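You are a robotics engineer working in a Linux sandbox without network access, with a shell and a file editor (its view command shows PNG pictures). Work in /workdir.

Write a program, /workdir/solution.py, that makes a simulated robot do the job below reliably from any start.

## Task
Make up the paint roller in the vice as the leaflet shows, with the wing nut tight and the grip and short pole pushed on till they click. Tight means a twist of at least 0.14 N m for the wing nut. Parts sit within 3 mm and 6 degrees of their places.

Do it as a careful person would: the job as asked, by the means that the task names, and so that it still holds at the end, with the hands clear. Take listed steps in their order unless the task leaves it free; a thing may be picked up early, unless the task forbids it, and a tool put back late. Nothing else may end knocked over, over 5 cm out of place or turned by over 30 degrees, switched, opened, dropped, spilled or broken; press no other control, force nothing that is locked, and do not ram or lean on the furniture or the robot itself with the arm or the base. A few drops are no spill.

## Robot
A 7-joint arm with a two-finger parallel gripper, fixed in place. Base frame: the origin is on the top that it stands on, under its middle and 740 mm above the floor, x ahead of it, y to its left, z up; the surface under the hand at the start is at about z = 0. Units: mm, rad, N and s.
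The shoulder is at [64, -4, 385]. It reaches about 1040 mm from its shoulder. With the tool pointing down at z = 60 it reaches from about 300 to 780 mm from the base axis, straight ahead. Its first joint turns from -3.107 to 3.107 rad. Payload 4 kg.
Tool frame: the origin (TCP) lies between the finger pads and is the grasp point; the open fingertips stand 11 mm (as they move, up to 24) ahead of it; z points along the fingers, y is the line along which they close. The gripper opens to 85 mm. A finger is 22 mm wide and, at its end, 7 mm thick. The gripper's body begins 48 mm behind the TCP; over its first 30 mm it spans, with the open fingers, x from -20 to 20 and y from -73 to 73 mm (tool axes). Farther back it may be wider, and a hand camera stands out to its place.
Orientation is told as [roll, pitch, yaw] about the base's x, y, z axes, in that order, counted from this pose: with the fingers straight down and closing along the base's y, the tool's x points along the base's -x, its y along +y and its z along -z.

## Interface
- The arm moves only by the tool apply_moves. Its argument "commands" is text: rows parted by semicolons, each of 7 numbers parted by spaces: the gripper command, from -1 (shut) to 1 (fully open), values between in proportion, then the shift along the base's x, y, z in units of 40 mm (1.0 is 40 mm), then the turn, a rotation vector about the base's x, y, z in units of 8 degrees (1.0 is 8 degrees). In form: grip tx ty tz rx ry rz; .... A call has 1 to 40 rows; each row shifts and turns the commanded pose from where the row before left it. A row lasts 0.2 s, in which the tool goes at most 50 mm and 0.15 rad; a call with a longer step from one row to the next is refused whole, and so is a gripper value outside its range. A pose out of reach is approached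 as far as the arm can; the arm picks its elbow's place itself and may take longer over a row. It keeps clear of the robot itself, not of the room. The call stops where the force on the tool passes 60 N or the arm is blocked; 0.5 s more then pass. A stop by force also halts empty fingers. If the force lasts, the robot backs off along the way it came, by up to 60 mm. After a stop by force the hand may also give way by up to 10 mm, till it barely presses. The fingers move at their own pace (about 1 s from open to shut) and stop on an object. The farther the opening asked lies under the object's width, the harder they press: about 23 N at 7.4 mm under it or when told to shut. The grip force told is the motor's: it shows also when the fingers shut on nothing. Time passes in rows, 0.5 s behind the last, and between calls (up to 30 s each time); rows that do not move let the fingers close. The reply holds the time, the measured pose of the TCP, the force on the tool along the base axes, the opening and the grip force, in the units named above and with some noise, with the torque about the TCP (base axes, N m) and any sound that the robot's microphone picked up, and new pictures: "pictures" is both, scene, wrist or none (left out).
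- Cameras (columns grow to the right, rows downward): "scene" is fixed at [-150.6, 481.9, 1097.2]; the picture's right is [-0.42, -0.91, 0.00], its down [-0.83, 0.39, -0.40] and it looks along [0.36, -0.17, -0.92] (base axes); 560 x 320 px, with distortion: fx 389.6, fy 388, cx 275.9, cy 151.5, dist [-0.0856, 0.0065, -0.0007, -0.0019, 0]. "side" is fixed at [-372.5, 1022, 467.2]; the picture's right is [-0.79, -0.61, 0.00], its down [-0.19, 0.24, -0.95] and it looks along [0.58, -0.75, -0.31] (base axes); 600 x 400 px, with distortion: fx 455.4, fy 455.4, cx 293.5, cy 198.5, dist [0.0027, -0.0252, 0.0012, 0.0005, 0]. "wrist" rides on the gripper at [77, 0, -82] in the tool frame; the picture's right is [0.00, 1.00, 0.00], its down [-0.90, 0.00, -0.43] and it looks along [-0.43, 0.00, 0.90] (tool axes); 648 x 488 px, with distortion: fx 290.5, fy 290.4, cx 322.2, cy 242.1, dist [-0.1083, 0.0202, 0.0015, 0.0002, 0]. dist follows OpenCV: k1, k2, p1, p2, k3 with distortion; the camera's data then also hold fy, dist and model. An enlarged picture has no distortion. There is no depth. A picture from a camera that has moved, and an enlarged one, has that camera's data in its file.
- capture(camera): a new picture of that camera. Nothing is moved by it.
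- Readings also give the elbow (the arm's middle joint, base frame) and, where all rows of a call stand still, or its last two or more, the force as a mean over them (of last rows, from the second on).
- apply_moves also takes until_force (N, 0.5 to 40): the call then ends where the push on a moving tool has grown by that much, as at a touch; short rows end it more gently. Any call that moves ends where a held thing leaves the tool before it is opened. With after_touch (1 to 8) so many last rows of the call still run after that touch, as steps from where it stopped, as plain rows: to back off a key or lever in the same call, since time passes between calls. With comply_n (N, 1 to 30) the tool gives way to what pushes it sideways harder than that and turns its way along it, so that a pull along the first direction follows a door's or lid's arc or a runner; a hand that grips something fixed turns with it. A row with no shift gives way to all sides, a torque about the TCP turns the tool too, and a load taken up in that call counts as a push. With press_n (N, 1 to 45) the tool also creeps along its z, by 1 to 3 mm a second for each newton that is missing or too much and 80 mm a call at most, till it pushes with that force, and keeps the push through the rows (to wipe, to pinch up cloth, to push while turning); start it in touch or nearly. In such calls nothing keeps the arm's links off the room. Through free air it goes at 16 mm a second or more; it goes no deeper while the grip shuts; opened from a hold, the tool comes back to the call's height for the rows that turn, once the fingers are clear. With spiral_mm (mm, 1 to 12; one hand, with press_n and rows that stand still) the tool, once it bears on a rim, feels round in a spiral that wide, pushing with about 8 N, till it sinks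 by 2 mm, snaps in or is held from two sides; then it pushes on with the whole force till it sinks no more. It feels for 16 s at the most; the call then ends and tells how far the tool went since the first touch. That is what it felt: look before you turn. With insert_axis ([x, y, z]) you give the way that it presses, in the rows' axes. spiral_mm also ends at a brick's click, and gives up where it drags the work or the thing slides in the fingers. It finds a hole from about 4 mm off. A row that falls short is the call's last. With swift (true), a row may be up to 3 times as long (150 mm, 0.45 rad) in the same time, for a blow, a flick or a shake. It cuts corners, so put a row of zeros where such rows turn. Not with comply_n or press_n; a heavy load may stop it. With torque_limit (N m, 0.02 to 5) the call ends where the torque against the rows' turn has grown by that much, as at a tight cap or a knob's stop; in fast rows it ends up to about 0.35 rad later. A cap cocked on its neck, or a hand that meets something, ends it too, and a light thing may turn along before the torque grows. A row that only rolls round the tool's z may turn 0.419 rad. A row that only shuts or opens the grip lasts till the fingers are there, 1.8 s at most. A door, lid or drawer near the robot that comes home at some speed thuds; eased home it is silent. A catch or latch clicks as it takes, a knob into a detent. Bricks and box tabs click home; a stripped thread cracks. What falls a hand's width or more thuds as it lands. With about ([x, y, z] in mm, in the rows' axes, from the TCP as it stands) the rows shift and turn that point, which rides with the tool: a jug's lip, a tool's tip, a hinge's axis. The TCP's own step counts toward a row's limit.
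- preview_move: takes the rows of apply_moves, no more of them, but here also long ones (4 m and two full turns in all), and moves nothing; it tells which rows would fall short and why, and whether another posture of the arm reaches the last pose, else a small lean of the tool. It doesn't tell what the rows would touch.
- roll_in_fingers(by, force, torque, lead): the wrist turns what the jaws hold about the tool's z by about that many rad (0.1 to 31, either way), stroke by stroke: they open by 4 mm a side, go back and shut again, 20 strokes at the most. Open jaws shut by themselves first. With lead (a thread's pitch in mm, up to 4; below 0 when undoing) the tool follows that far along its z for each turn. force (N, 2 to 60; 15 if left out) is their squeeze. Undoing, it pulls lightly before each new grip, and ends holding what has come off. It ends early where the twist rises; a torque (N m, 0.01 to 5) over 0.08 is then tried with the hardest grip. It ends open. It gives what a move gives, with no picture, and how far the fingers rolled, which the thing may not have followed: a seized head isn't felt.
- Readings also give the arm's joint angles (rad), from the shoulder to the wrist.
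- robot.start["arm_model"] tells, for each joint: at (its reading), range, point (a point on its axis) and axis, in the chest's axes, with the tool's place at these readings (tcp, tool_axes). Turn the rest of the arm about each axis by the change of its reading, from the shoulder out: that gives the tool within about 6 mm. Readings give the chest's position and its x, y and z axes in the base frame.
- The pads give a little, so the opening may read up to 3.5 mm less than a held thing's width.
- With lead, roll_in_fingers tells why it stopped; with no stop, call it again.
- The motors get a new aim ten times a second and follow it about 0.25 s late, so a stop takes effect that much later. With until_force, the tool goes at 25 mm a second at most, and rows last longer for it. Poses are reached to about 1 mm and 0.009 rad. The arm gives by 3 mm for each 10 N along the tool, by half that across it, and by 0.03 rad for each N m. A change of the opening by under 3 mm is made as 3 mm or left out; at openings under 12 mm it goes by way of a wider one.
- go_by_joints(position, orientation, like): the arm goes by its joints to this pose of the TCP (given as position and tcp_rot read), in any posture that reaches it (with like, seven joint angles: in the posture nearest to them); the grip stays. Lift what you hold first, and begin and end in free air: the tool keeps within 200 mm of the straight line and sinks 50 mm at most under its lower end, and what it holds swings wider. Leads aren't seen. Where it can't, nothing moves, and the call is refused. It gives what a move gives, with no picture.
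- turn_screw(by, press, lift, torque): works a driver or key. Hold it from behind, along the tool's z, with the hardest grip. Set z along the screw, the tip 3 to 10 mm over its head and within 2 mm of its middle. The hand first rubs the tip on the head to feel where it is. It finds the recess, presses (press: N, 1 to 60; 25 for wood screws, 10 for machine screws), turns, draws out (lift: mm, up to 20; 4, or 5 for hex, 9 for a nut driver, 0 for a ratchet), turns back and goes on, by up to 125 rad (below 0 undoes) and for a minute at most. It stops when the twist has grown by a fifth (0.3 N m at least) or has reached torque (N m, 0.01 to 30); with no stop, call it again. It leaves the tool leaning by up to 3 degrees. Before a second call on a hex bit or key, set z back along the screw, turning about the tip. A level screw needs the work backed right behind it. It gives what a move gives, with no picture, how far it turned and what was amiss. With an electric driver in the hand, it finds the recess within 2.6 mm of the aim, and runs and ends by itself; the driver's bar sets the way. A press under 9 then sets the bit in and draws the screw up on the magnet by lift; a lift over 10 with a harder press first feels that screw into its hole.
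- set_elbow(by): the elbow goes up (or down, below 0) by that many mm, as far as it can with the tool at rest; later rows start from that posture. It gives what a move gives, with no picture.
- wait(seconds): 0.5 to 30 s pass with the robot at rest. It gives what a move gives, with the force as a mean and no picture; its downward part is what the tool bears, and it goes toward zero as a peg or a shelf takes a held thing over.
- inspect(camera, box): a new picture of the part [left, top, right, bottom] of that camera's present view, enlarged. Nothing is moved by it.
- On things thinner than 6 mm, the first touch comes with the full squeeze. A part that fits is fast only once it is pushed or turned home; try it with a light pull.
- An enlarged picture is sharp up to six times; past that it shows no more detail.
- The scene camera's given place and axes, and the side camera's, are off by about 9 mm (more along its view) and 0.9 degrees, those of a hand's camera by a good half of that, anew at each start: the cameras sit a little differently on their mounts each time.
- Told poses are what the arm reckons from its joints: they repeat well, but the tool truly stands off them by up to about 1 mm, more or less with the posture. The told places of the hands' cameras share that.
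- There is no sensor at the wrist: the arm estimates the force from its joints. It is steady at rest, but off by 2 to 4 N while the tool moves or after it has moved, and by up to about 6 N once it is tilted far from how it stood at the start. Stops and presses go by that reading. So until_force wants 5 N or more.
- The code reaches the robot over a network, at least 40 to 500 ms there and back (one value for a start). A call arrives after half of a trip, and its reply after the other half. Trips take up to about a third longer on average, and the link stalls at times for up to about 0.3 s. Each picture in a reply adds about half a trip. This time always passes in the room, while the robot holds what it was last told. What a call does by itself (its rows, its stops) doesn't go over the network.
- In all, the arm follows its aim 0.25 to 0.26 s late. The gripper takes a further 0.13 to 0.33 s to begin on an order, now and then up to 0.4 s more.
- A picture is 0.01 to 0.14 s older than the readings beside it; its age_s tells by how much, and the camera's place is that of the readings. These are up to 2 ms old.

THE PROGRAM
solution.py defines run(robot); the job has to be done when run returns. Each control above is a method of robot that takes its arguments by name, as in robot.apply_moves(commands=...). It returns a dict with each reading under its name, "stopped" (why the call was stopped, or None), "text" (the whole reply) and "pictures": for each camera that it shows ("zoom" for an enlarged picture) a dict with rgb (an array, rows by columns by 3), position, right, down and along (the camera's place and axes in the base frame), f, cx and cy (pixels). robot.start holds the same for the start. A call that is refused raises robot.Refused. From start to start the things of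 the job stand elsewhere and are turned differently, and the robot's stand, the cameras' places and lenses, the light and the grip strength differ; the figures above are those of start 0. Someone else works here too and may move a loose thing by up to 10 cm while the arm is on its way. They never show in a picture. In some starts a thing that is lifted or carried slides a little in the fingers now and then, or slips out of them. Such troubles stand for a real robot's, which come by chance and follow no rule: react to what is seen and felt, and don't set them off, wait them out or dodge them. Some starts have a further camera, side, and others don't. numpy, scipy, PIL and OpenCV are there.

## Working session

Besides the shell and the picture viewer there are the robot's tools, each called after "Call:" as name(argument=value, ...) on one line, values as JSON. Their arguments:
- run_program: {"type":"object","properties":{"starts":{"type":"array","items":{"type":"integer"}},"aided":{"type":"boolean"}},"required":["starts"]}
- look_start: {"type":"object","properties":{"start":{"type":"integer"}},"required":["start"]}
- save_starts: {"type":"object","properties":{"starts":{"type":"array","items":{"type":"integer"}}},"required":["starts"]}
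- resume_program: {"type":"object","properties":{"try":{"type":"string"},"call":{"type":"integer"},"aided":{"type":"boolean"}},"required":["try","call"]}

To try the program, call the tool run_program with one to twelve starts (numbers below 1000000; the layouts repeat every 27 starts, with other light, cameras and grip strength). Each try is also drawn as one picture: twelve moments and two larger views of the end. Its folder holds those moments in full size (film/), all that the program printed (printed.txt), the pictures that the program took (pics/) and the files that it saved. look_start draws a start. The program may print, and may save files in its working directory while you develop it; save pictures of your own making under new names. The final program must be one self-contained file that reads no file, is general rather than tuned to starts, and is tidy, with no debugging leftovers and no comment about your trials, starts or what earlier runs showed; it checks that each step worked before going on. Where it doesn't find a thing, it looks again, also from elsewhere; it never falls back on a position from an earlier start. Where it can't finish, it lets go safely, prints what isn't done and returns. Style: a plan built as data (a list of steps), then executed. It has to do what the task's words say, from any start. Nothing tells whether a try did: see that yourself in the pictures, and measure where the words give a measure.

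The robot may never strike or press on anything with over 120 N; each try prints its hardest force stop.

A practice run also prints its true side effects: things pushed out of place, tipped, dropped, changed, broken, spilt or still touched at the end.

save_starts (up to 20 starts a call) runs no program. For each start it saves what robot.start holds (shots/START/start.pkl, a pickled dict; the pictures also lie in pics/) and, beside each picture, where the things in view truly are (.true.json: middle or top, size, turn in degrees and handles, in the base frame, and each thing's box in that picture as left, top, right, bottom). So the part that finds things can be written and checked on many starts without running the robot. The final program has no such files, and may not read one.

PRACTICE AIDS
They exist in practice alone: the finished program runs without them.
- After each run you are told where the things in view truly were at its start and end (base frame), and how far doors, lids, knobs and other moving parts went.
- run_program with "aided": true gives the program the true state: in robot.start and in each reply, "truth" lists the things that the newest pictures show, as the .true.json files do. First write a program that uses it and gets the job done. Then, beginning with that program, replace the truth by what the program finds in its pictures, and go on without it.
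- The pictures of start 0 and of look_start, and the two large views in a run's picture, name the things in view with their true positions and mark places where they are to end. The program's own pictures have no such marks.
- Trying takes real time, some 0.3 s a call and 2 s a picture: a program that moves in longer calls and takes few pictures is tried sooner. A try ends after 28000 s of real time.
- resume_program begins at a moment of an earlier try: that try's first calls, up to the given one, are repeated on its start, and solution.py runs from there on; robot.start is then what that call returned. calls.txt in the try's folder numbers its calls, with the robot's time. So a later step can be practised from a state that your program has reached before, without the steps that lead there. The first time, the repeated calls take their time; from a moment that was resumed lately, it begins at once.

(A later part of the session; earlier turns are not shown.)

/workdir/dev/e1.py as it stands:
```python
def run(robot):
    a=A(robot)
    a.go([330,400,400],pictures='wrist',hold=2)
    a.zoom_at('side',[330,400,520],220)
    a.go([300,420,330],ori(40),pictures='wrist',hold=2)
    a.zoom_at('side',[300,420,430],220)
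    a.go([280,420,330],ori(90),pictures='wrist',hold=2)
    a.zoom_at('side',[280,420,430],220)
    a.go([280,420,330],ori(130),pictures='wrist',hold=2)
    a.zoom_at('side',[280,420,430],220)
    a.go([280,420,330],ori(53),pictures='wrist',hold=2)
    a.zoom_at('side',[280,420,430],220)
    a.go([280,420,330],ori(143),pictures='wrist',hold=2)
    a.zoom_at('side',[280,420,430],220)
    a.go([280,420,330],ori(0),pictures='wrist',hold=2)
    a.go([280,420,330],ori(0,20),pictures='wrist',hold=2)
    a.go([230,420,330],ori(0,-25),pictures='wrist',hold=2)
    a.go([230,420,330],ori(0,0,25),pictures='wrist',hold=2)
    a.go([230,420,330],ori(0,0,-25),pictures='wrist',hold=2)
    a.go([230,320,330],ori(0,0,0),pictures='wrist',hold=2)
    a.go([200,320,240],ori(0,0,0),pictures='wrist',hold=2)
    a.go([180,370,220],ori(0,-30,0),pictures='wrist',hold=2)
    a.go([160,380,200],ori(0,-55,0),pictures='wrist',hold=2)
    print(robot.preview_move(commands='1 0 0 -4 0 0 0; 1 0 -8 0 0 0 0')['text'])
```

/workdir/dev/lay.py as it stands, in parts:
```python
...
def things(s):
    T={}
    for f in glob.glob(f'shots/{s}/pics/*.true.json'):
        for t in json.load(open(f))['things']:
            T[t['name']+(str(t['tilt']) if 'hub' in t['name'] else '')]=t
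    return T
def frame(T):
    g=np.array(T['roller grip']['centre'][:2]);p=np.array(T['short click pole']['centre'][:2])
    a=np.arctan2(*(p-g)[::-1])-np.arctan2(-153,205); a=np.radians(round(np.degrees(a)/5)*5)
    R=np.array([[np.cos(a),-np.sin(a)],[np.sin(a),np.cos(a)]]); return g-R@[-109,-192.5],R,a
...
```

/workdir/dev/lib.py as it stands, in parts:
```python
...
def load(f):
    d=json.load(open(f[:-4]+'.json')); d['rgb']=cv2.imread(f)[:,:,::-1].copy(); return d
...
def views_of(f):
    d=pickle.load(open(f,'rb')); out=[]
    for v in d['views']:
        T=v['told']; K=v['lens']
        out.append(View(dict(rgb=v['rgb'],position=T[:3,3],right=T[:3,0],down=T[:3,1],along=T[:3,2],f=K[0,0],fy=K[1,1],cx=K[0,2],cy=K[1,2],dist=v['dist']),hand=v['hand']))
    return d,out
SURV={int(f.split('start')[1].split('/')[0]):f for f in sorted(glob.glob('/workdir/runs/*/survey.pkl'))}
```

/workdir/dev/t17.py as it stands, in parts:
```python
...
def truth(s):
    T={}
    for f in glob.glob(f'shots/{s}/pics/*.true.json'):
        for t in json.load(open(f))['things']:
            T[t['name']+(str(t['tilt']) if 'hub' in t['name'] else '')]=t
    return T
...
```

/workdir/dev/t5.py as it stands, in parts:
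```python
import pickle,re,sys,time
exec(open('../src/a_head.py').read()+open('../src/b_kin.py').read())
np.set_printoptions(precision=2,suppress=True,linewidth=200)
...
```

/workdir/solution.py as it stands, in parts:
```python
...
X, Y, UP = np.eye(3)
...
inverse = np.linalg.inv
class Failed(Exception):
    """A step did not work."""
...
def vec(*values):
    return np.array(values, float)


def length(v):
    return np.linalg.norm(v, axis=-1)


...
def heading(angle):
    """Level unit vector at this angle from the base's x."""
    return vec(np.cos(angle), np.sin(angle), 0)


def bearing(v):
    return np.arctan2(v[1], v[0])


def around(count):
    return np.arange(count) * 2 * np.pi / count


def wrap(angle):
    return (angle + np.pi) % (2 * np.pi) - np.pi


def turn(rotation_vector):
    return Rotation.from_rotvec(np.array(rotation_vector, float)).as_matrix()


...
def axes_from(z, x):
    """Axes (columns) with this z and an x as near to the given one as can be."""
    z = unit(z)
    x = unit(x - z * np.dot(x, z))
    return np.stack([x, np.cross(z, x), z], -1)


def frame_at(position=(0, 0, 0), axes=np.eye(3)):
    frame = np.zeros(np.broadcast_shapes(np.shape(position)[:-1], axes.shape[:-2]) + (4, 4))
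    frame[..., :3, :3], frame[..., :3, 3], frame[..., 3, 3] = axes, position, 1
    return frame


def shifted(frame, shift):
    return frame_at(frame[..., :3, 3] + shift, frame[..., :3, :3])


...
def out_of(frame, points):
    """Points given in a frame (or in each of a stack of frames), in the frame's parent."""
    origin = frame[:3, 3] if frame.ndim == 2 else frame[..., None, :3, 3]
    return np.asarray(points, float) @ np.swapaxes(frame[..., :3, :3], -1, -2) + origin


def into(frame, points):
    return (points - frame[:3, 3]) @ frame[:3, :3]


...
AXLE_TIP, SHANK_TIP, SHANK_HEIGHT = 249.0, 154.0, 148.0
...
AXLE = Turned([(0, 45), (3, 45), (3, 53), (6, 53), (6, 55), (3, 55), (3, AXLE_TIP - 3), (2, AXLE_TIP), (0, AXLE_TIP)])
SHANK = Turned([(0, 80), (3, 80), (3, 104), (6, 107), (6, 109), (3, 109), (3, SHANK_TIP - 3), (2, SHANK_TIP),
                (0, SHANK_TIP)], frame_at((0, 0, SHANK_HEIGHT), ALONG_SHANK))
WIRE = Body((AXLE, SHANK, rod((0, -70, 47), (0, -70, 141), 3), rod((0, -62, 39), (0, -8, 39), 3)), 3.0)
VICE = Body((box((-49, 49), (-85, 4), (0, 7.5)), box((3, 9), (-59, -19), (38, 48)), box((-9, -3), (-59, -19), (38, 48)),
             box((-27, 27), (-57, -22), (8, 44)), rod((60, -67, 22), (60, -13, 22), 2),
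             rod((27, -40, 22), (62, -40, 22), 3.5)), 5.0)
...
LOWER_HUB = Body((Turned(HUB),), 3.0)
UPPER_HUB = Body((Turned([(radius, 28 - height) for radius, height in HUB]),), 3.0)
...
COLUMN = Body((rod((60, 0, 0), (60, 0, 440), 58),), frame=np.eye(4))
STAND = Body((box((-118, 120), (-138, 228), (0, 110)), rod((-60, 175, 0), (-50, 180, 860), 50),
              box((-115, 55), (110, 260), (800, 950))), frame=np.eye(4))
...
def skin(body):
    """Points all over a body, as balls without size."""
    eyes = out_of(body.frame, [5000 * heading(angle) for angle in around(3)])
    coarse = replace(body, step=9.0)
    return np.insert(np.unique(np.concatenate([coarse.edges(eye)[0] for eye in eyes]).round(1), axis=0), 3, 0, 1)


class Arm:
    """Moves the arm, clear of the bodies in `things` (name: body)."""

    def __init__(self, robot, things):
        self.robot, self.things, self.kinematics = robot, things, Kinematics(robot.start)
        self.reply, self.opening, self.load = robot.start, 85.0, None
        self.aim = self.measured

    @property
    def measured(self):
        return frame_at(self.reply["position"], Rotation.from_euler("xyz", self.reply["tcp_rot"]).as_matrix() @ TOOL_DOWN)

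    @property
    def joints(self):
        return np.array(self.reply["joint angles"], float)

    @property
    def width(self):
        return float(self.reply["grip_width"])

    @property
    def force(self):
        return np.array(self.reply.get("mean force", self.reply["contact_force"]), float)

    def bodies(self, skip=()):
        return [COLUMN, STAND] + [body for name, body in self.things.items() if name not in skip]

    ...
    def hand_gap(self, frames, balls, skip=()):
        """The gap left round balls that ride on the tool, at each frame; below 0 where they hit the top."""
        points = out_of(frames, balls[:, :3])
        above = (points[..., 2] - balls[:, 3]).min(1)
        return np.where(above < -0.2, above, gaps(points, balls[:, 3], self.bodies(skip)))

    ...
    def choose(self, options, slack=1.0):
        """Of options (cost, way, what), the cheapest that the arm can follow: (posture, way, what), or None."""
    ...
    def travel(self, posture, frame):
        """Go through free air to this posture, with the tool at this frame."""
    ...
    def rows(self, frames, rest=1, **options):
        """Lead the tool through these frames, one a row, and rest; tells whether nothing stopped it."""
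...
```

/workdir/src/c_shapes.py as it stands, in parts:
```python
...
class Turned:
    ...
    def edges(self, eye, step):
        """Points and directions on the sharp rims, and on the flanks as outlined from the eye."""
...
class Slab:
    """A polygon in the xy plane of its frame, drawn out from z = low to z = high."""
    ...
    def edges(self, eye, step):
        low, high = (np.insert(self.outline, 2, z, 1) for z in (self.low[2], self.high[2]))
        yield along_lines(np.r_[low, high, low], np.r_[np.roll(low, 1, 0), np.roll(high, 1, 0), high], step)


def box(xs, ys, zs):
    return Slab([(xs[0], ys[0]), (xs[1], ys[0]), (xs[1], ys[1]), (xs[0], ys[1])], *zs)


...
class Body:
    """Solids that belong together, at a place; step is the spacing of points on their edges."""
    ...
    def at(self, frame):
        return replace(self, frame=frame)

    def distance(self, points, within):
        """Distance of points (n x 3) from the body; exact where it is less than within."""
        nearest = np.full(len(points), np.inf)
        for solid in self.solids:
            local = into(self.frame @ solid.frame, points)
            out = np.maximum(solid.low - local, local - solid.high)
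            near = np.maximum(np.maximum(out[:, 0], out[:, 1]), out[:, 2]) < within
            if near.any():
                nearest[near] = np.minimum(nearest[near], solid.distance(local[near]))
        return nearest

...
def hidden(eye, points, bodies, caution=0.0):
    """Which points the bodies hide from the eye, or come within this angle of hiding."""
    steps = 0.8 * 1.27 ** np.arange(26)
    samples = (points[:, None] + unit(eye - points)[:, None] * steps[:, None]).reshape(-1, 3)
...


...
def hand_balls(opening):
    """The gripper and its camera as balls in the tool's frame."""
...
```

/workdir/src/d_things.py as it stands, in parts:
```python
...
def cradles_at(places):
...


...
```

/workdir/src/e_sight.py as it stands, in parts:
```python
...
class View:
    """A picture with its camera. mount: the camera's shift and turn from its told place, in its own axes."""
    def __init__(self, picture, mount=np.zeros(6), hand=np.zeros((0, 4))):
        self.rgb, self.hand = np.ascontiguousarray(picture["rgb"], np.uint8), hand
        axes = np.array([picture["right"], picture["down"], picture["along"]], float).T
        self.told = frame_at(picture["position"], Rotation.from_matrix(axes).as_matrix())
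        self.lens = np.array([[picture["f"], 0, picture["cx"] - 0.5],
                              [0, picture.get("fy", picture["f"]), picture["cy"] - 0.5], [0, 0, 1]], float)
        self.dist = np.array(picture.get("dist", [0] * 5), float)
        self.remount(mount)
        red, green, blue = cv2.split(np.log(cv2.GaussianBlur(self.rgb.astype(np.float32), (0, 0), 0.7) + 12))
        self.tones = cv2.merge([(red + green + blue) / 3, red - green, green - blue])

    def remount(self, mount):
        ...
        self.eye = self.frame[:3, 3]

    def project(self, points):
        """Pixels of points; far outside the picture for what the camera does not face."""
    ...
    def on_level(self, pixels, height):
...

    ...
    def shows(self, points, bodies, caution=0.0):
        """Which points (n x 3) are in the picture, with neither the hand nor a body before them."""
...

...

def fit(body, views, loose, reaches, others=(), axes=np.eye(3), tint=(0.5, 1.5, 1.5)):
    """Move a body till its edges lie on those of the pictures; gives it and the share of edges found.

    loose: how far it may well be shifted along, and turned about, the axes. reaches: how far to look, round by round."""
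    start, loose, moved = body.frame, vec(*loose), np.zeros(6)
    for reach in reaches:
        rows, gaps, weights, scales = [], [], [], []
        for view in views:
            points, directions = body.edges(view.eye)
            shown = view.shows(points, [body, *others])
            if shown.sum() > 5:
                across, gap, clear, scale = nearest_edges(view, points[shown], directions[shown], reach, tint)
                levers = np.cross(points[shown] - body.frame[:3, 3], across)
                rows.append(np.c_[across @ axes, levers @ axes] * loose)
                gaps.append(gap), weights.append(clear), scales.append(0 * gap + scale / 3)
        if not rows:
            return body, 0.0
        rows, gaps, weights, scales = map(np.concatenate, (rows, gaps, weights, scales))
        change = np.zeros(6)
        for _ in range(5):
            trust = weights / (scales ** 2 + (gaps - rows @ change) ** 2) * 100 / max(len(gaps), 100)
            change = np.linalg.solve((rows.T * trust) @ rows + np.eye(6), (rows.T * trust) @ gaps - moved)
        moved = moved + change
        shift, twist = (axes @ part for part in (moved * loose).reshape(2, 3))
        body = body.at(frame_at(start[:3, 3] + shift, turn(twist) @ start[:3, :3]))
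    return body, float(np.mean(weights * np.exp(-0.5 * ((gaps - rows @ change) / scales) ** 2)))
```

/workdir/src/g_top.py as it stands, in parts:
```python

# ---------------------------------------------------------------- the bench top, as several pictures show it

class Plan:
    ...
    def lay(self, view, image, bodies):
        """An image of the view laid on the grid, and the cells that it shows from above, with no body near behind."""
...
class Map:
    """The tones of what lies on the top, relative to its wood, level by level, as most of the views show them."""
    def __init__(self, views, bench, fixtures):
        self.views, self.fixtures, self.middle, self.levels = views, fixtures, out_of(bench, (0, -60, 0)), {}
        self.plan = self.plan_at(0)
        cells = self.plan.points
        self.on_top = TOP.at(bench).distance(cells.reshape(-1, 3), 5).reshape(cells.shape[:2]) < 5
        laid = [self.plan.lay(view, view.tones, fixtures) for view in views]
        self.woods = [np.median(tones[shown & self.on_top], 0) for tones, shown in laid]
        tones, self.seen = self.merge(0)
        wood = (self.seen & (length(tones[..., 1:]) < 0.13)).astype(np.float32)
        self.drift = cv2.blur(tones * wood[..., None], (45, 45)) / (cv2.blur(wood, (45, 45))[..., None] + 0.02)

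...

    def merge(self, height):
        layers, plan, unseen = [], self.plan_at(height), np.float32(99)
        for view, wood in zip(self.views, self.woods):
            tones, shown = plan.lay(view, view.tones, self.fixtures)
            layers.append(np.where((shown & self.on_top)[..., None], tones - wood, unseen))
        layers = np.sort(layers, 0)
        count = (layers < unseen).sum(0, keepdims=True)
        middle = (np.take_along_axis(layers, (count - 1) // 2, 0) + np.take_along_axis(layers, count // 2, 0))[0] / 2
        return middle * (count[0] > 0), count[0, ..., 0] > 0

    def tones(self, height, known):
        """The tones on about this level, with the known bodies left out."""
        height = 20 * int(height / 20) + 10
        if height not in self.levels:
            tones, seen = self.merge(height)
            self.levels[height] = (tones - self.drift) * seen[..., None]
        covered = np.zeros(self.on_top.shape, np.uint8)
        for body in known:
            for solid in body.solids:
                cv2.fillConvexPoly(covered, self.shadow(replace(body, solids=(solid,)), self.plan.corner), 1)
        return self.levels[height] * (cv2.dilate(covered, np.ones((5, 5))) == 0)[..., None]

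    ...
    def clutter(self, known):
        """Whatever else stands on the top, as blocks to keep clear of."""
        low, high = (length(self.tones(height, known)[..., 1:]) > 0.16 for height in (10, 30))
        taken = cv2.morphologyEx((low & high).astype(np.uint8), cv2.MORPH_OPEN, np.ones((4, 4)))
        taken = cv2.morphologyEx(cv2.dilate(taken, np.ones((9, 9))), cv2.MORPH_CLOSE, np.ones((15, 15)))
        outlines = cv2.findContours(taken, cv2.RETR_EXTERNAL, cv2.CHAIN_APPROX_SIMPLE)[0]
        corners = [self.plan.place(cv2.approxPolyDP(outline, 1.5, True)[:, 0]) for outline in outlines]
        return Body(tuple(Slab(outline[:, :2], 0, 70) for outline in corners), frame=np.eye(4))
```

View /workdir/pics/m.png

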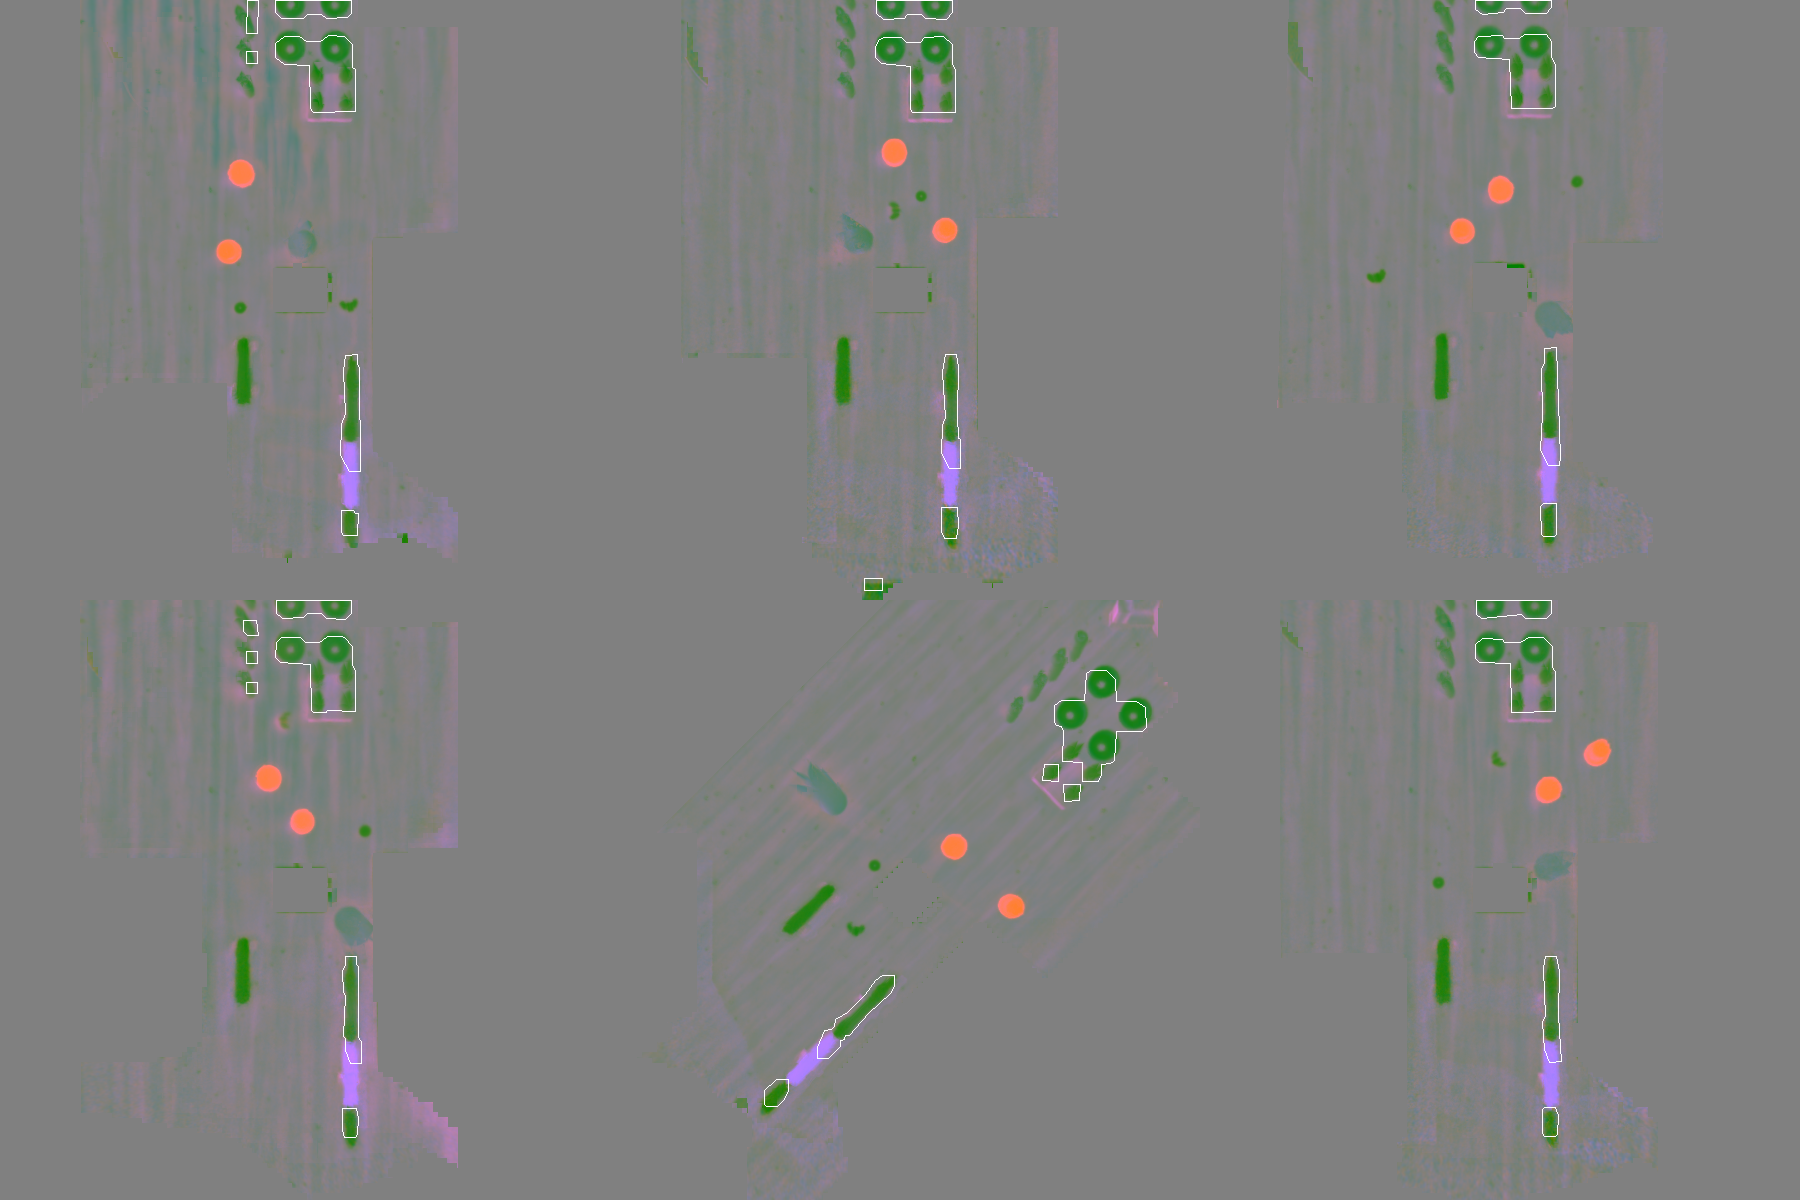

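```bash
cd /workdir && python3 - <<'E'
p='src/g_top.py'; s=open(p).read()
s=s.replace("tones, self.seen = self.merge(0)\n        wood = (self.seen &","tones, seen = self.merge(0)\n        wood = (seen &")
s=s.replace("def merge(self, height):","def merge(self, height, others=()):").replace("plan.lay(view, view.tones, self.fixtures)\n            layers","plan.lay(view, view.tones, [*self.fixtures, *others])\n            layers")
a=s.index("        low, high = (length(self.tones"); b=s.index("        outlines = cv2.findContours")
s=s[:a]+'''        tones, seen = self.merge(10, known)
        tints = (tones - self.drift)[..., 1:]
        taken = seen & self.uncovered(known) & ((length(tints) > 0.22) | (tints.sum(-1) < -0.17))
        taken = cv2.morphologyEx(taken.astype(np.uint8), cv2.MORPH_OPEN, np.ones((5, 5)))
        taken = cv2.morphologyEx(cv2.dilate(taken, np.ones((11, 11))), cv2.MORPH_CLOSE, np.ones((15, 15)))
'''+s[b:]
s=s.replace('''        covered = np.zeros(self.on_top.shape, np.uint8)
''','''        return self.levels[height] * self.uncovered(known)[..., None]

    def uncovered(self, known):
        covered = np.zeros(self.on_top.shape, np.uint8)
''').replace("        return self.levels[height] * (cv2.dilate(covered, np.ones((5, 5))) == 0)[..., None]","        return cv2.dilate(covered, np.ones((5, 5))) == 0")
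open(p,'w').write(s)

p='src/e_sight.py'; s=open(p).read()
s=s.replace("def fit(body, views, loose, reaches, others=(), axes=np.eye(3), tint=(0.5, 1.5, 1.5)):","def fit(body, views, loose, reaches, others=(), about=None, tint=(0.5, 1.5, 1.5)):")
s=s.replace('''    loose: how far it may well be shifted along, and turned about, the axes. reaches: how far to look, round by round."""
    start, loose, moved = body.frame, vec(*loose), np.zeros(6)
''','''    loose: how far it may well be shifted along, and turned about, the axes of the frame `about` (if left out: the
    base's axes through its middle). reaches: how far to look, round by round."""
    about = frame_at(body.middle) if about is None else about
    start, loose, moved = inverse(about) @ body.frame, vec(*loose), np.zeros(6)
    axes, pivot = about[:3, :3], about[:3, 3]
''')
s=s.replace("np.cross(points[shown] - body.frame[:3, 3], across)","np.cross(points[shown] - pivot, across)")
s=s.replace('''        shift, twist = (axes @ part for part in (moved * loose).reshape(2, 3))
        body = body.at(frame_at(start[:3, 3] + shift, turn(twist) @ start[:3, :3]))
''','''        shift, twist = (moved * loose).reshape(2, 3)
        body = body.at(about @ frame_at(shift, turn(twist)) @ start)
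''')
s=s.replace('''        self.remount(mount)
        red,''','''        self.remount(mount)
        red,''')
open(p,'w').write(s)

p='src/c_shapes.py'; s=open(p).read()
s=s.replace('''    def distance(self, points, within):
        """Distance of points (n x 3) from the body''','''    @property
    def middle(self):
        """The middle of its first solid."""
        solid = self.solids[0]
        return out_of(self.frame @ solid.frame, (solid.low + solid.high) / 2)

    def distance(self, points, within):
        """Distance of points (n x 3) from the body''')
open(p,'w').write(s)

p='src/b_kin.py'; s=open(p).read().rstrip()+"\n"; open(p,'w').write(s)
p='src/c_shapes.py'; s=open(p).read(); s="\n\n"+s.lstrip("\n"); open(p,'w').write(s)
p='src/b_kin.py'; s=open(p).read(); s="\n\n"+s.lstrip("\n"); open(p,'w').write(s)
E
cat > src/h_eyes.py <<'E'


# ---------------------------------------------------------------- looking with the hand's camera

SIGHT = turn(0.14 * Y)
PAD = [(-10.75, -27), (10.75, -27), (10.75, 6.75), (7.5, 10), (-7.5, 10), (-10.75, 6.75)]
OPEN_PADS = Body(tuple(Slab(PAD, *sorted((side * inner, side * outer)), frame_at(axes=LEVEL))
                       for side in (1, -1) for inner, outer in ((42.5, 43.87), (43.87, 49.24))), 1.5)
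PADS_SEEM_NEARER = 0.76


class Eyes:
    """Takes the hand's camera to where it sees a place, and takes pictures."""

    def __init__(self, arm):
        self.arm, self.mount = arm, np.zeros(6)
        self.first = arm.robot.start["pictures"]["wrist"]
        self.places = [inverse(arm.measured) @ View(self.first).told]

    @property
    def camera(self):
        """The camera's told place in the tool's frame."""
        mean = np.mean(self.places, 0)
        return frame_at(mean[:3, 3], Rotation.from_matrix(mean[:3, :3]).as_matrix())

    def tool_at(self, view):
        return view.told @ inverse(self.camera)

    def view(self, picture):
        balls = hand_balls(self.arm.width)
        balls = balls[balls[:, 2] > -80]
        view = View(picture, self.mount, np.c_[out_of(self.arm.measured, balls[:, :3]), balls[:, 3] + 1])
        self.places.append(inverse(self.arm.measured) @ view.told)
        return view

    def picture(self):
        return self.view(self.arm.robot.capture(camera="wrist")["pictures"]["wrist"])

    def pretend(self, rgb):
        """A view of these pixels from where the camera is now."""
        right, down, along, position = (self.arm.measured @ self.camera)[:3].T
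        return View(dict(self.first, rgb=rgb, position=position, right=right, down=down, along=along), self.mount)

    def zoom(self, points, margin=6.0):
        """An enlarged picture of these points and the margin round them."""
        view = self.pretend(self.first["rgb"])
        size = vec(*view.rgb.shape[1::-1])
        pixels = np.clip(view.project(points), 0, size)
        low, high = pixels.min(0), pixels.max(0)
        border = margin * view.lens[0, 0] / length(points - view.eye).min()
        half = size / 2 * np.clip(((high - low + 2 * border) / size).max(), 1 / 6, 1)
        middle = np.clip((low + high) / 2, half, size - half)
        corners = np.r_[middle - half, middle + half].round().astype(int).tolist()
        return self.view(self.arm.robot.inspect(camera="wrist", box=corners)["pictures"]["zoom"])

    def calibrate(self, views, middle):
        """Find how the camera sits: across its sight from the marks in the top, along it from the open pads."""
        self.mount = calibrate(views, middle, [STAND, COLUMN])
        view, tool = self.pretend(np.mean([view.rgb for view in views], 0)), self.arm.measured
        pads, score = fit(OPEN_PADS.at(tool), [view], (3, 3, 3, 0, 0, 0), (4, 2, 1, 0.7))
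        if score > 0.5:
            self.mount[2] -= (pads.frame - tool)[:3, 3] @ view.frame[:3, 2] + PADS_SEEM_NEARER
        for view in views:
            view.remount(self.mount)

    def face(self, target, distance, tilt, side, azimuth=None, wanted=None, skip=()):
        """Look at the target from about this distance, tilt off the vertical and side; azimuth: the tool's own turn.

        wanted: points that no body but those in skip should hide."""
        arm, camera, options = self.arm, self.camera[:3, 3], []
        azimuths = around(8) + side if azimuth is None else azimuth + vec(0, 0.3, -0.3, 0.8, -0.8, np.pi)
        for farther, steeper, aside in itertools.product((0, 60, 140), (0, -0.25, 0.25), around(8)):
            toward = -UP * np.cos(tilt + steeper) - heading(side + aside) * np.sin(tilt + steeper)
            eye = target - toward * (distance + farther)
            cost = farther / 80 + 4 * abs(steeper) + 3 * abs(wrap(aside)) * np.sin(tilt)
            if wanted is not None:
                cost += 10 * hidden(eye, wanted, arm.bodies((*skip, "unknown", "clutter"))).mean()
            for angle in azimuths:
                axes = axes_from(toward, heading(angle)) @ SIGHT
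                turned = 1 + axes[2, 2] if azimuth is None else 2 * abs(wrap(angle - azimuth))
                options.append((cost + turned, [frame_at(eye - axes @ camera, axes)], None))
        options.sort(key=lambda option: option[0])
        for first in range(0, len(options), 48):
            batch = options[first:first + 48]
            room = arm.hand_gap(np.array([way[0] for _, way, _ in batch]), arm.balls())
            found = arm.choose([option for option, gap in zip(batch, room) if gap > 20], 0.6)
            if found:
                arm.travel(found[0], found[1][0])
                return arm.rows([], 2)
        raise Failed("there is no place to look from")
E
cat > src/i_scene.py <<'E'


# ---------------------------------------------------------------- finding things

def unknown(height):
    """What may stand anywhere on the top, as long as it has not been seen."""
    return Body((box((-1500, 1500), (-1500, 1500), (0, height)),), frame=np.eye(4))


def blue_spots(views):
    """Places within reach where the views show the blue of the vice, the bluest first."""
    votes, spots = np.zeros((100, 100), np.float32), []
    for view in views:
        red, green = view.tones[..., 1], view.tones[..., 2]
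        pixels = np.argwhere((red < -0.1) & (red < 0.7 * green) & (green < 0))[:, ::-1]
        if len(pixels):
            points = view.on_level(pixels, 15)
            points = points[(length(points) < 850) & (STAND.distance(points, 60) > 60)]
            areas = (length(points - view.eye) / view.lens[0, 0]) ** 2
            votes += np.histogram2d(*points.T[:2], 100, [(-1000, 1000)] * 2, weights=areas)[0]
    for _ in range(3):
        cell = np.unravel_index(cv2.GaussianBlur(votes, (0, 0), 2).argmax(), votes.shape)
        near = np.argwhere(votes > 0)
        near = near[length(near - cell) < 4.5]
        if votes[tuple(near.T)].sum() > 800:
            spots.append(vec(*(np.average(near, 0, votes[tuple(near.T)]) * 20 - 990), 15))
        votes[tuple(near.T)] = 0
    return spots


def best_of(fits):
    return max(fits, key=lambda fitted: fitted[1])


class Scene:
    """Knows where things are; `things` (name: body) is what the arm keeps clear of."""

    def __init__(self, robot):
        self.things = {"unknown": unknown(270)}
        self.arm = Arm(robot, self.things)
        self.eyes = Eyes(self.arm)
        self.bench, self.mounted = None, []

    def named(self, *names):
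        return [self.things[name] for name in names if name in self.things]

    def others(self, *skip):
        """The bodies that may hide something."""
        return self.arm.bodies((*skip, "unknown", "clutter", "room"))

    def set_bench(self, bench):
        self.bench = bench
        self.things.update(vice=VICE.at(bench), wire=WIRE.at(bench), room=ROOM.at(bench))

    def find_vice(self):
        places = blue_spots([View(picture) for picture in self.arm.robot.start["pictures"].values()])
        places += [450 * heading(bearing(self.arm.measured[:3, 3]) + angle) for angle in (0, 0.6, -0.6)]
        clamped = Body(VICE.solids + WIRE.solids, 6.0)
        for place in places:
            self.eyes.face(place, 450, 0.1, bearing(-place))
            for spot in blue_spots([self.eyes.picture()]):
                view = self.eyes.zoom(spot[None], 170)
                body, score = best_of(fit(clamped.at(frame_at(spot * (1, 1, 0), turn(angle * UP)) @ frame_at((0, 40, 0))),
                                          [view], (15, 15, 8, 0, 0, 0.2), (14, 10, 7, 5, 3, 2, 1.5)) for angle in around(24))
                note("vice", spot, body.frame[:3, 3], score)
                if score > 0.37:
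                    return self.set_bench(shifted(body.frame, -body.frame[2, 3] * UP))
        raise Failed("the vice is not to be seen")

    def look_over(self, count, spread=(50, 200), turned=0.0):
        """Pictures of the whole top from above, from all sides."""
        views, yaw = [], bearing(self.bench[:, 0])
        for number, angle in enumerate(around(count) + turned):
            target = out_of(self.bench, vec(20, 10, 0) + heading(angle) * (*spread, 0))
            self.eyes.face(target, 480 + 50 * (number % 2), 0.25, yaw + 2 * angle, yaw + angle)
            views.append(self.eyes.picture())
        return views

    def survey(self):
        """Learn how the camera sits, and where the vice, the leaflet and the loose parts are."""
        views = self.look_over(10)
        self.eyes.calibrate(views, out_of(self.bench, (0, 50, 0)))
        clamped = Body(VICE.solids + WIRE.solids, 6.0)
        body, score = best_of(fit(clamped.at(self.bench @ frame_at(shift)), views, (10, 10, 2, 0, 0, 0.05), (12, 8, 5, 3, 2, 1))
                              for shift in [(0, 0, 0)] + [10 * heading(angle) for angle in around(6)])
        note("bench", body.frame[:3, 3], score, self.eyes.mount)
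        if score < 0.33:
            raise Failed("the vice does not show where it was seen first")
        self.set_bench(body.frame)
        face, score = best_of(fit(LEAFLET_FACE.at(self.bench @ frame_at((145, along, 0))), views, (15, 15, 0, 0, 0, 0.04),
                                  (20, 14, 10, 6, 4, 2), tint=(0.2, 1.5, 1.5)) for along in range(-220, -70, 20))
        note("leaflet", into(self.bench, face.frame[:3, 3]), score)
        self.things["leaflet"] = LEAFLET.at(face.frame)
        self.take_stock(views)

    def take_stock(self, views, needed=()):
        """Find the loose parts that are not where they were known to be, and what else stands about."""
        self.things["unknown"] = unknown(160)
        try:
            top = Map(views, self.bench, [STAND, COLUMN, *self.named("vice", "room", "leaflet")])
            for part in PARTS:
                if part not in self.mounted and part.name not in self.things:
                    self.find(part, top)
            self.things["clutter"] = top.clutter(self.known())
        finally:
            del self.things["unknown"]
        hubs = [hub.name for hub in (LOWER_HUB, UPPER_HUB) if hub not in self.mounted and hub.name in self.things]
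        self.things.update(zip(hubs, sorted(self.named(*hubs), key=lambda hub: -hub.frame[2, 2])))

    def known(self):
        return [body for name, body in self.things.items() if name not in ("unknown", "clutter", "room")]

    def find(self, part, top):
        """Look closely at the likeliest places for a part, till one shows it."""
        guesses, places, best = top.guesses(part, self.known()), [], (None, 0.0)
        while guesses and len(places) < 10:
            match, guess = guesses[0]
            near = [length((other.middle - guess.middle)[:2]) < (100 if part.mark else 22) for _, other in guesses]
            rivals = [other for (alike, other), close in zip(guesses, near) if close and alike > 0.6 * match][:32]
            guesses = [other for other, close in zip(guesses, near) if not close]
            if match > 0.25:
                score = best_of(fit(rival, top.views, (5, 5, 0, 0, 0, 0.1), (8, 5, 3), top.fixtures) for rival in rivals[:3])[1]
                places.append((match + score - length(guess.middle - self.bench[:3, 3]) / 2500, rivals))
        for _, rivals in sorted(places, key=lambda place: -place[0])[:6]:
            best = best_of([best, self.examine(part, rivals)])
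            if best[1] > 0.5:
                break
        if best[1] > 0.36:
            self.things[part.name] = best[0]
            if part.cradles and best[0].middle[2] > 24 and abs(best[0].frame[2, 2]) < 0.05:
                self.things.setdefault(part.name + " cradles", cradles_at(part.cradles).at(best[0].frame))

    def examine(self, part, rivals):
        """The rival that fits best in enlarged pictures from two sides, and how well."""
        points, views = np.concatenate([skin(rival)[::4, :3] for rival in rivals[:6]]), []
        middle, axis = points.mean(0), rivals[0].frame[:3, 2]
        side = bearing(np.cross(axis, UP)) if part.cradles else bearing(-middle) + np.pi / 2
        for aside in (0, np.pi):
            try:
                self.eyes.face(middle, 330, 0.3, side + aside, wanted=points[::1 + len(points) // 30])
            except Failed:
                continue
            views.append(self.eyes.zoom(points, 14))
            fits = [fit(rival, views, (6, 6, 1, 0, 0, 0.15), (10, 7, 4, 2.5, 1.5, 1), self.others()) for rival in rivals]
            if best_of(fits)[1] < 0.2:
                break
        if not views:
            return None, 0.0
        body, score = fit(best_of(fits)[0], views, (2, 2, 1, 0.05, 0.05, 0.05), (2, 1.5, 1), self.others())
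        note("examine", part.name, body.middle, body.frame[:3, 2], score, sorted(round(f[1], 2) for f in fits)[::-1][:6])
        show(views, body)
        return body, score

    def measure_wire(self):
        """Fix the axle and the shank in close pictures from several sides."""
        views, yaw = [], bearing(self.bench[:, 0])
        tip = out_of(self.bench, [(0, 0, AXLE_TIP - back) for back in (0, 15, 30)])
        shank = out_of(self.bench, [(0, -along, SHANK_HEIGHT) for along in (100, 125, SHANK_TIP)])
        for points, tilt, side in ((tip, 0.7, 1.0), (tip, 0.7, 3.1), (tip, 0.7, 5.2), (shank, 0.6, np.pi), (shank, 0.5, 0)):
            self.eyes.face(points.mean(0), 170, tilt, yaw + side, wanted=points, skip=["wire"])
            views.append(self.eyes.zoom(points, 10))
        rods, score = fit(Body((AXLE, SHANK), 1.5, self.bench), views, (2, 2, 1.5, 0.002, 0.002, 0.01), (3, 2, 1, 0.7, 0.5),
                          self.others("wire"))
        note("wire", rods.frame[:3, 3], out_of(rods.frame, (0, 0, AXLE_TIP)), out_of(rods.frame, (0, -SHANK_TIP, 148)), score)
        show(views, rods)
        if score < 0.3:
            raise Failed("the roller's wire does not show where it should be")
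        self.set_bench(rods.frame)
E
cat > dev/tail_common.py <<'E'


# ---- development only
import time, pickle
np.set_printoptions(precision=2, suppress=True, linewidth=220)
T0 = time.time(); SHOWN = [0]; ROBOT = [None]; CALLS = [0]
def note(*things):
    print(f"[{time.time()-T0:.0f}s c{CALLS[0]}]", *[round(float(t), 2) if isinstance(t, (float, np.floating)) else t for t in things], flush=True)
def show(views, *bodies):
    ims = []
    for v in views:
        im = v.rgb[:, :, ::-1].copy()
        for b in bodies:
            p, d = b.edges(v.eye); sh = v.shows(p, [b])
            for u in v.project(p[sh]): cv2.circle(im, (int(u[0]*16), int(u[1]*16)), 20, (0, 255, 0), -1, cv2.LINE_AA, 4)
        ims.append(cv2.resize(im, (648, 488)))
    SHOWN[0] += 1
    cv2.imwrite(f"show{SHOWN[0]:03d}.jpg", np.hstack(ims))
    print("     show", SHOWN[0])
class Spy:
    def __init__(s, robot): s.r = robot; s.start = robot.start; s.Refused = robot.Refused; s.truth = {}
    def __getattr__(s, name):
        f = getattr(s.r, name)
        def call(**kw):
            CALLS[0] += name != 'preview_move'
            r = f(**kw)
            for t in r.get('truth') or []: s.truth[t['name'] + (str(int(t['tilt'] > 90)) if 'hub' in t['name'] else '')] = (t['centre'], t['yaw'], t['tilt'])
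            if r.get('stopped') or r.get('heard'): note('   ', name, r.get('stopped'), r.get('heard'), r.get('position'), r.get('contact_force'))
            return r
        return call
E
cat > dev/tail_find.py <<'E'
def run(robot):
    robot=Spy(robot); scene=Scene(robot)
    scene.find_vice(); scene.survey(); scene.measure_wire()
    for k,v in robot.truth.items(): print(k,v)
    for p in PARTS:
        b=scene.things.get(p.name); print(p.name, b and (b.middle, b.frame[:3,2]))
    print(scene.eyes.camera, scene.arm.reply['t'])
E
cat src/*.py dev/tail_common.py dev/tail_find.py > solution.py; cat > dev/t20.py <<'E'
exec(open('dev/lib.py').read())
for s in range(14):
    d=pickle.load(open(f'shots/{s}/start.pkl','rb')); V={k:View(p) for k,p in d['pictures'].items()}
    print(s,blue_spots(V.values()),'|',blue_spots([V['scene'],V['wrist']]))
for s,f in SURV.items():
    d,V=views_of(f); print(s,blue_spots(V[:1]),out_of(d['B'],(0,-40,0)))
E
python3 dev/t20.py
```

```text
0 [array([246.87, 411.76,  15.  ])] | [array([248.7 , 407.94,  15.  ])]
1 [array([453.24,  -9.56,  15.  ])] | [array([447.73,  -6.84,  15.  ])]
2 [array([314.21, 458.92,  15.  ])] | [array([319.65, 454.91,  15.  ])]
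3 [array([314.62, 465.78,  15.  ])] | [array([315.02, 463.4 ,  15.  ])]
4 [array([383.48,  37.84,  15.  ])] | [array([386.51,  36.76,  15.  ])]
5 [array([301.22, 359.24,  15.  ])] | [array([300.54, 355.71,  15.  ])]
6 [array([206.73, 457.36,  15.  ])] | [array([209.27, 458.01,  15.  ])]
7 [array([309.28, 362.21,  15.  ])] | [array([314.19, 360.95,  15.  ])]
8 [array([303.84, 455.62,  15.  ])] | [array([302.92, 454.57,  15.  ])]
9 [array([300.96, 168.4 ,  15.  ])] | [array([304.03, 168.6 ,  15.  ])]
10 [array([539.87, 111.49,  15.  ])] | [array([538.79, 106.58,  15.  ])]
11 [array([304.5 , 425.82,  15.  ]), array([-734.02, -187.37,   15.  ])] | [array([309.06, 423.72,  15.  ]), array([-734.02, -187.37,   15.  ])]
12 [array([251.88, 360.18,  15.  ])] | [array([251.26, 360.84,  15.  ])]
13 [array([311.89, 363.77,  15.  ])] | [array([319.49, 359.36,  15.  ])]
0 [array([252.91, 414.86,  15.  ])] [255.31 414.59  -9.59]
1 [array([455.88, -25.31,  15.  ])] [460.19 -23.13  -3.79]
10 [array([540.  , 106.94,  15.  ])] [540.48 105.57   6.93]
11 [array([299.23, 416.86,  15.  ])] [300.11 415.62   5.38]
13 [array([310.97, 360.62,  15.  ])] [311.6  358.76   5.46]
2 [array([312.3 , 469.56,  15.  ])] [314.82 470.31  -4.28]
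3 [array([309.15, 456.88,  15.  ])] [310.69 457.9   -5.87]
5 [array([308.92, 365.06,  15.  ])] [311.52 363.08   1.86]
6 [array([210.06, 467.43,  15.  ])] [213.16 467.76   0.09]
7 [array([303.07, 363.72,  15.  ])] [306.23 359.59  10.36]
8 [array([315.65, 448.52,  15.  ])] [317.92 447.93   7.46]
9 [array([304.76, 172.53,  15.  ])] [307.07 169.68   5.79]
```

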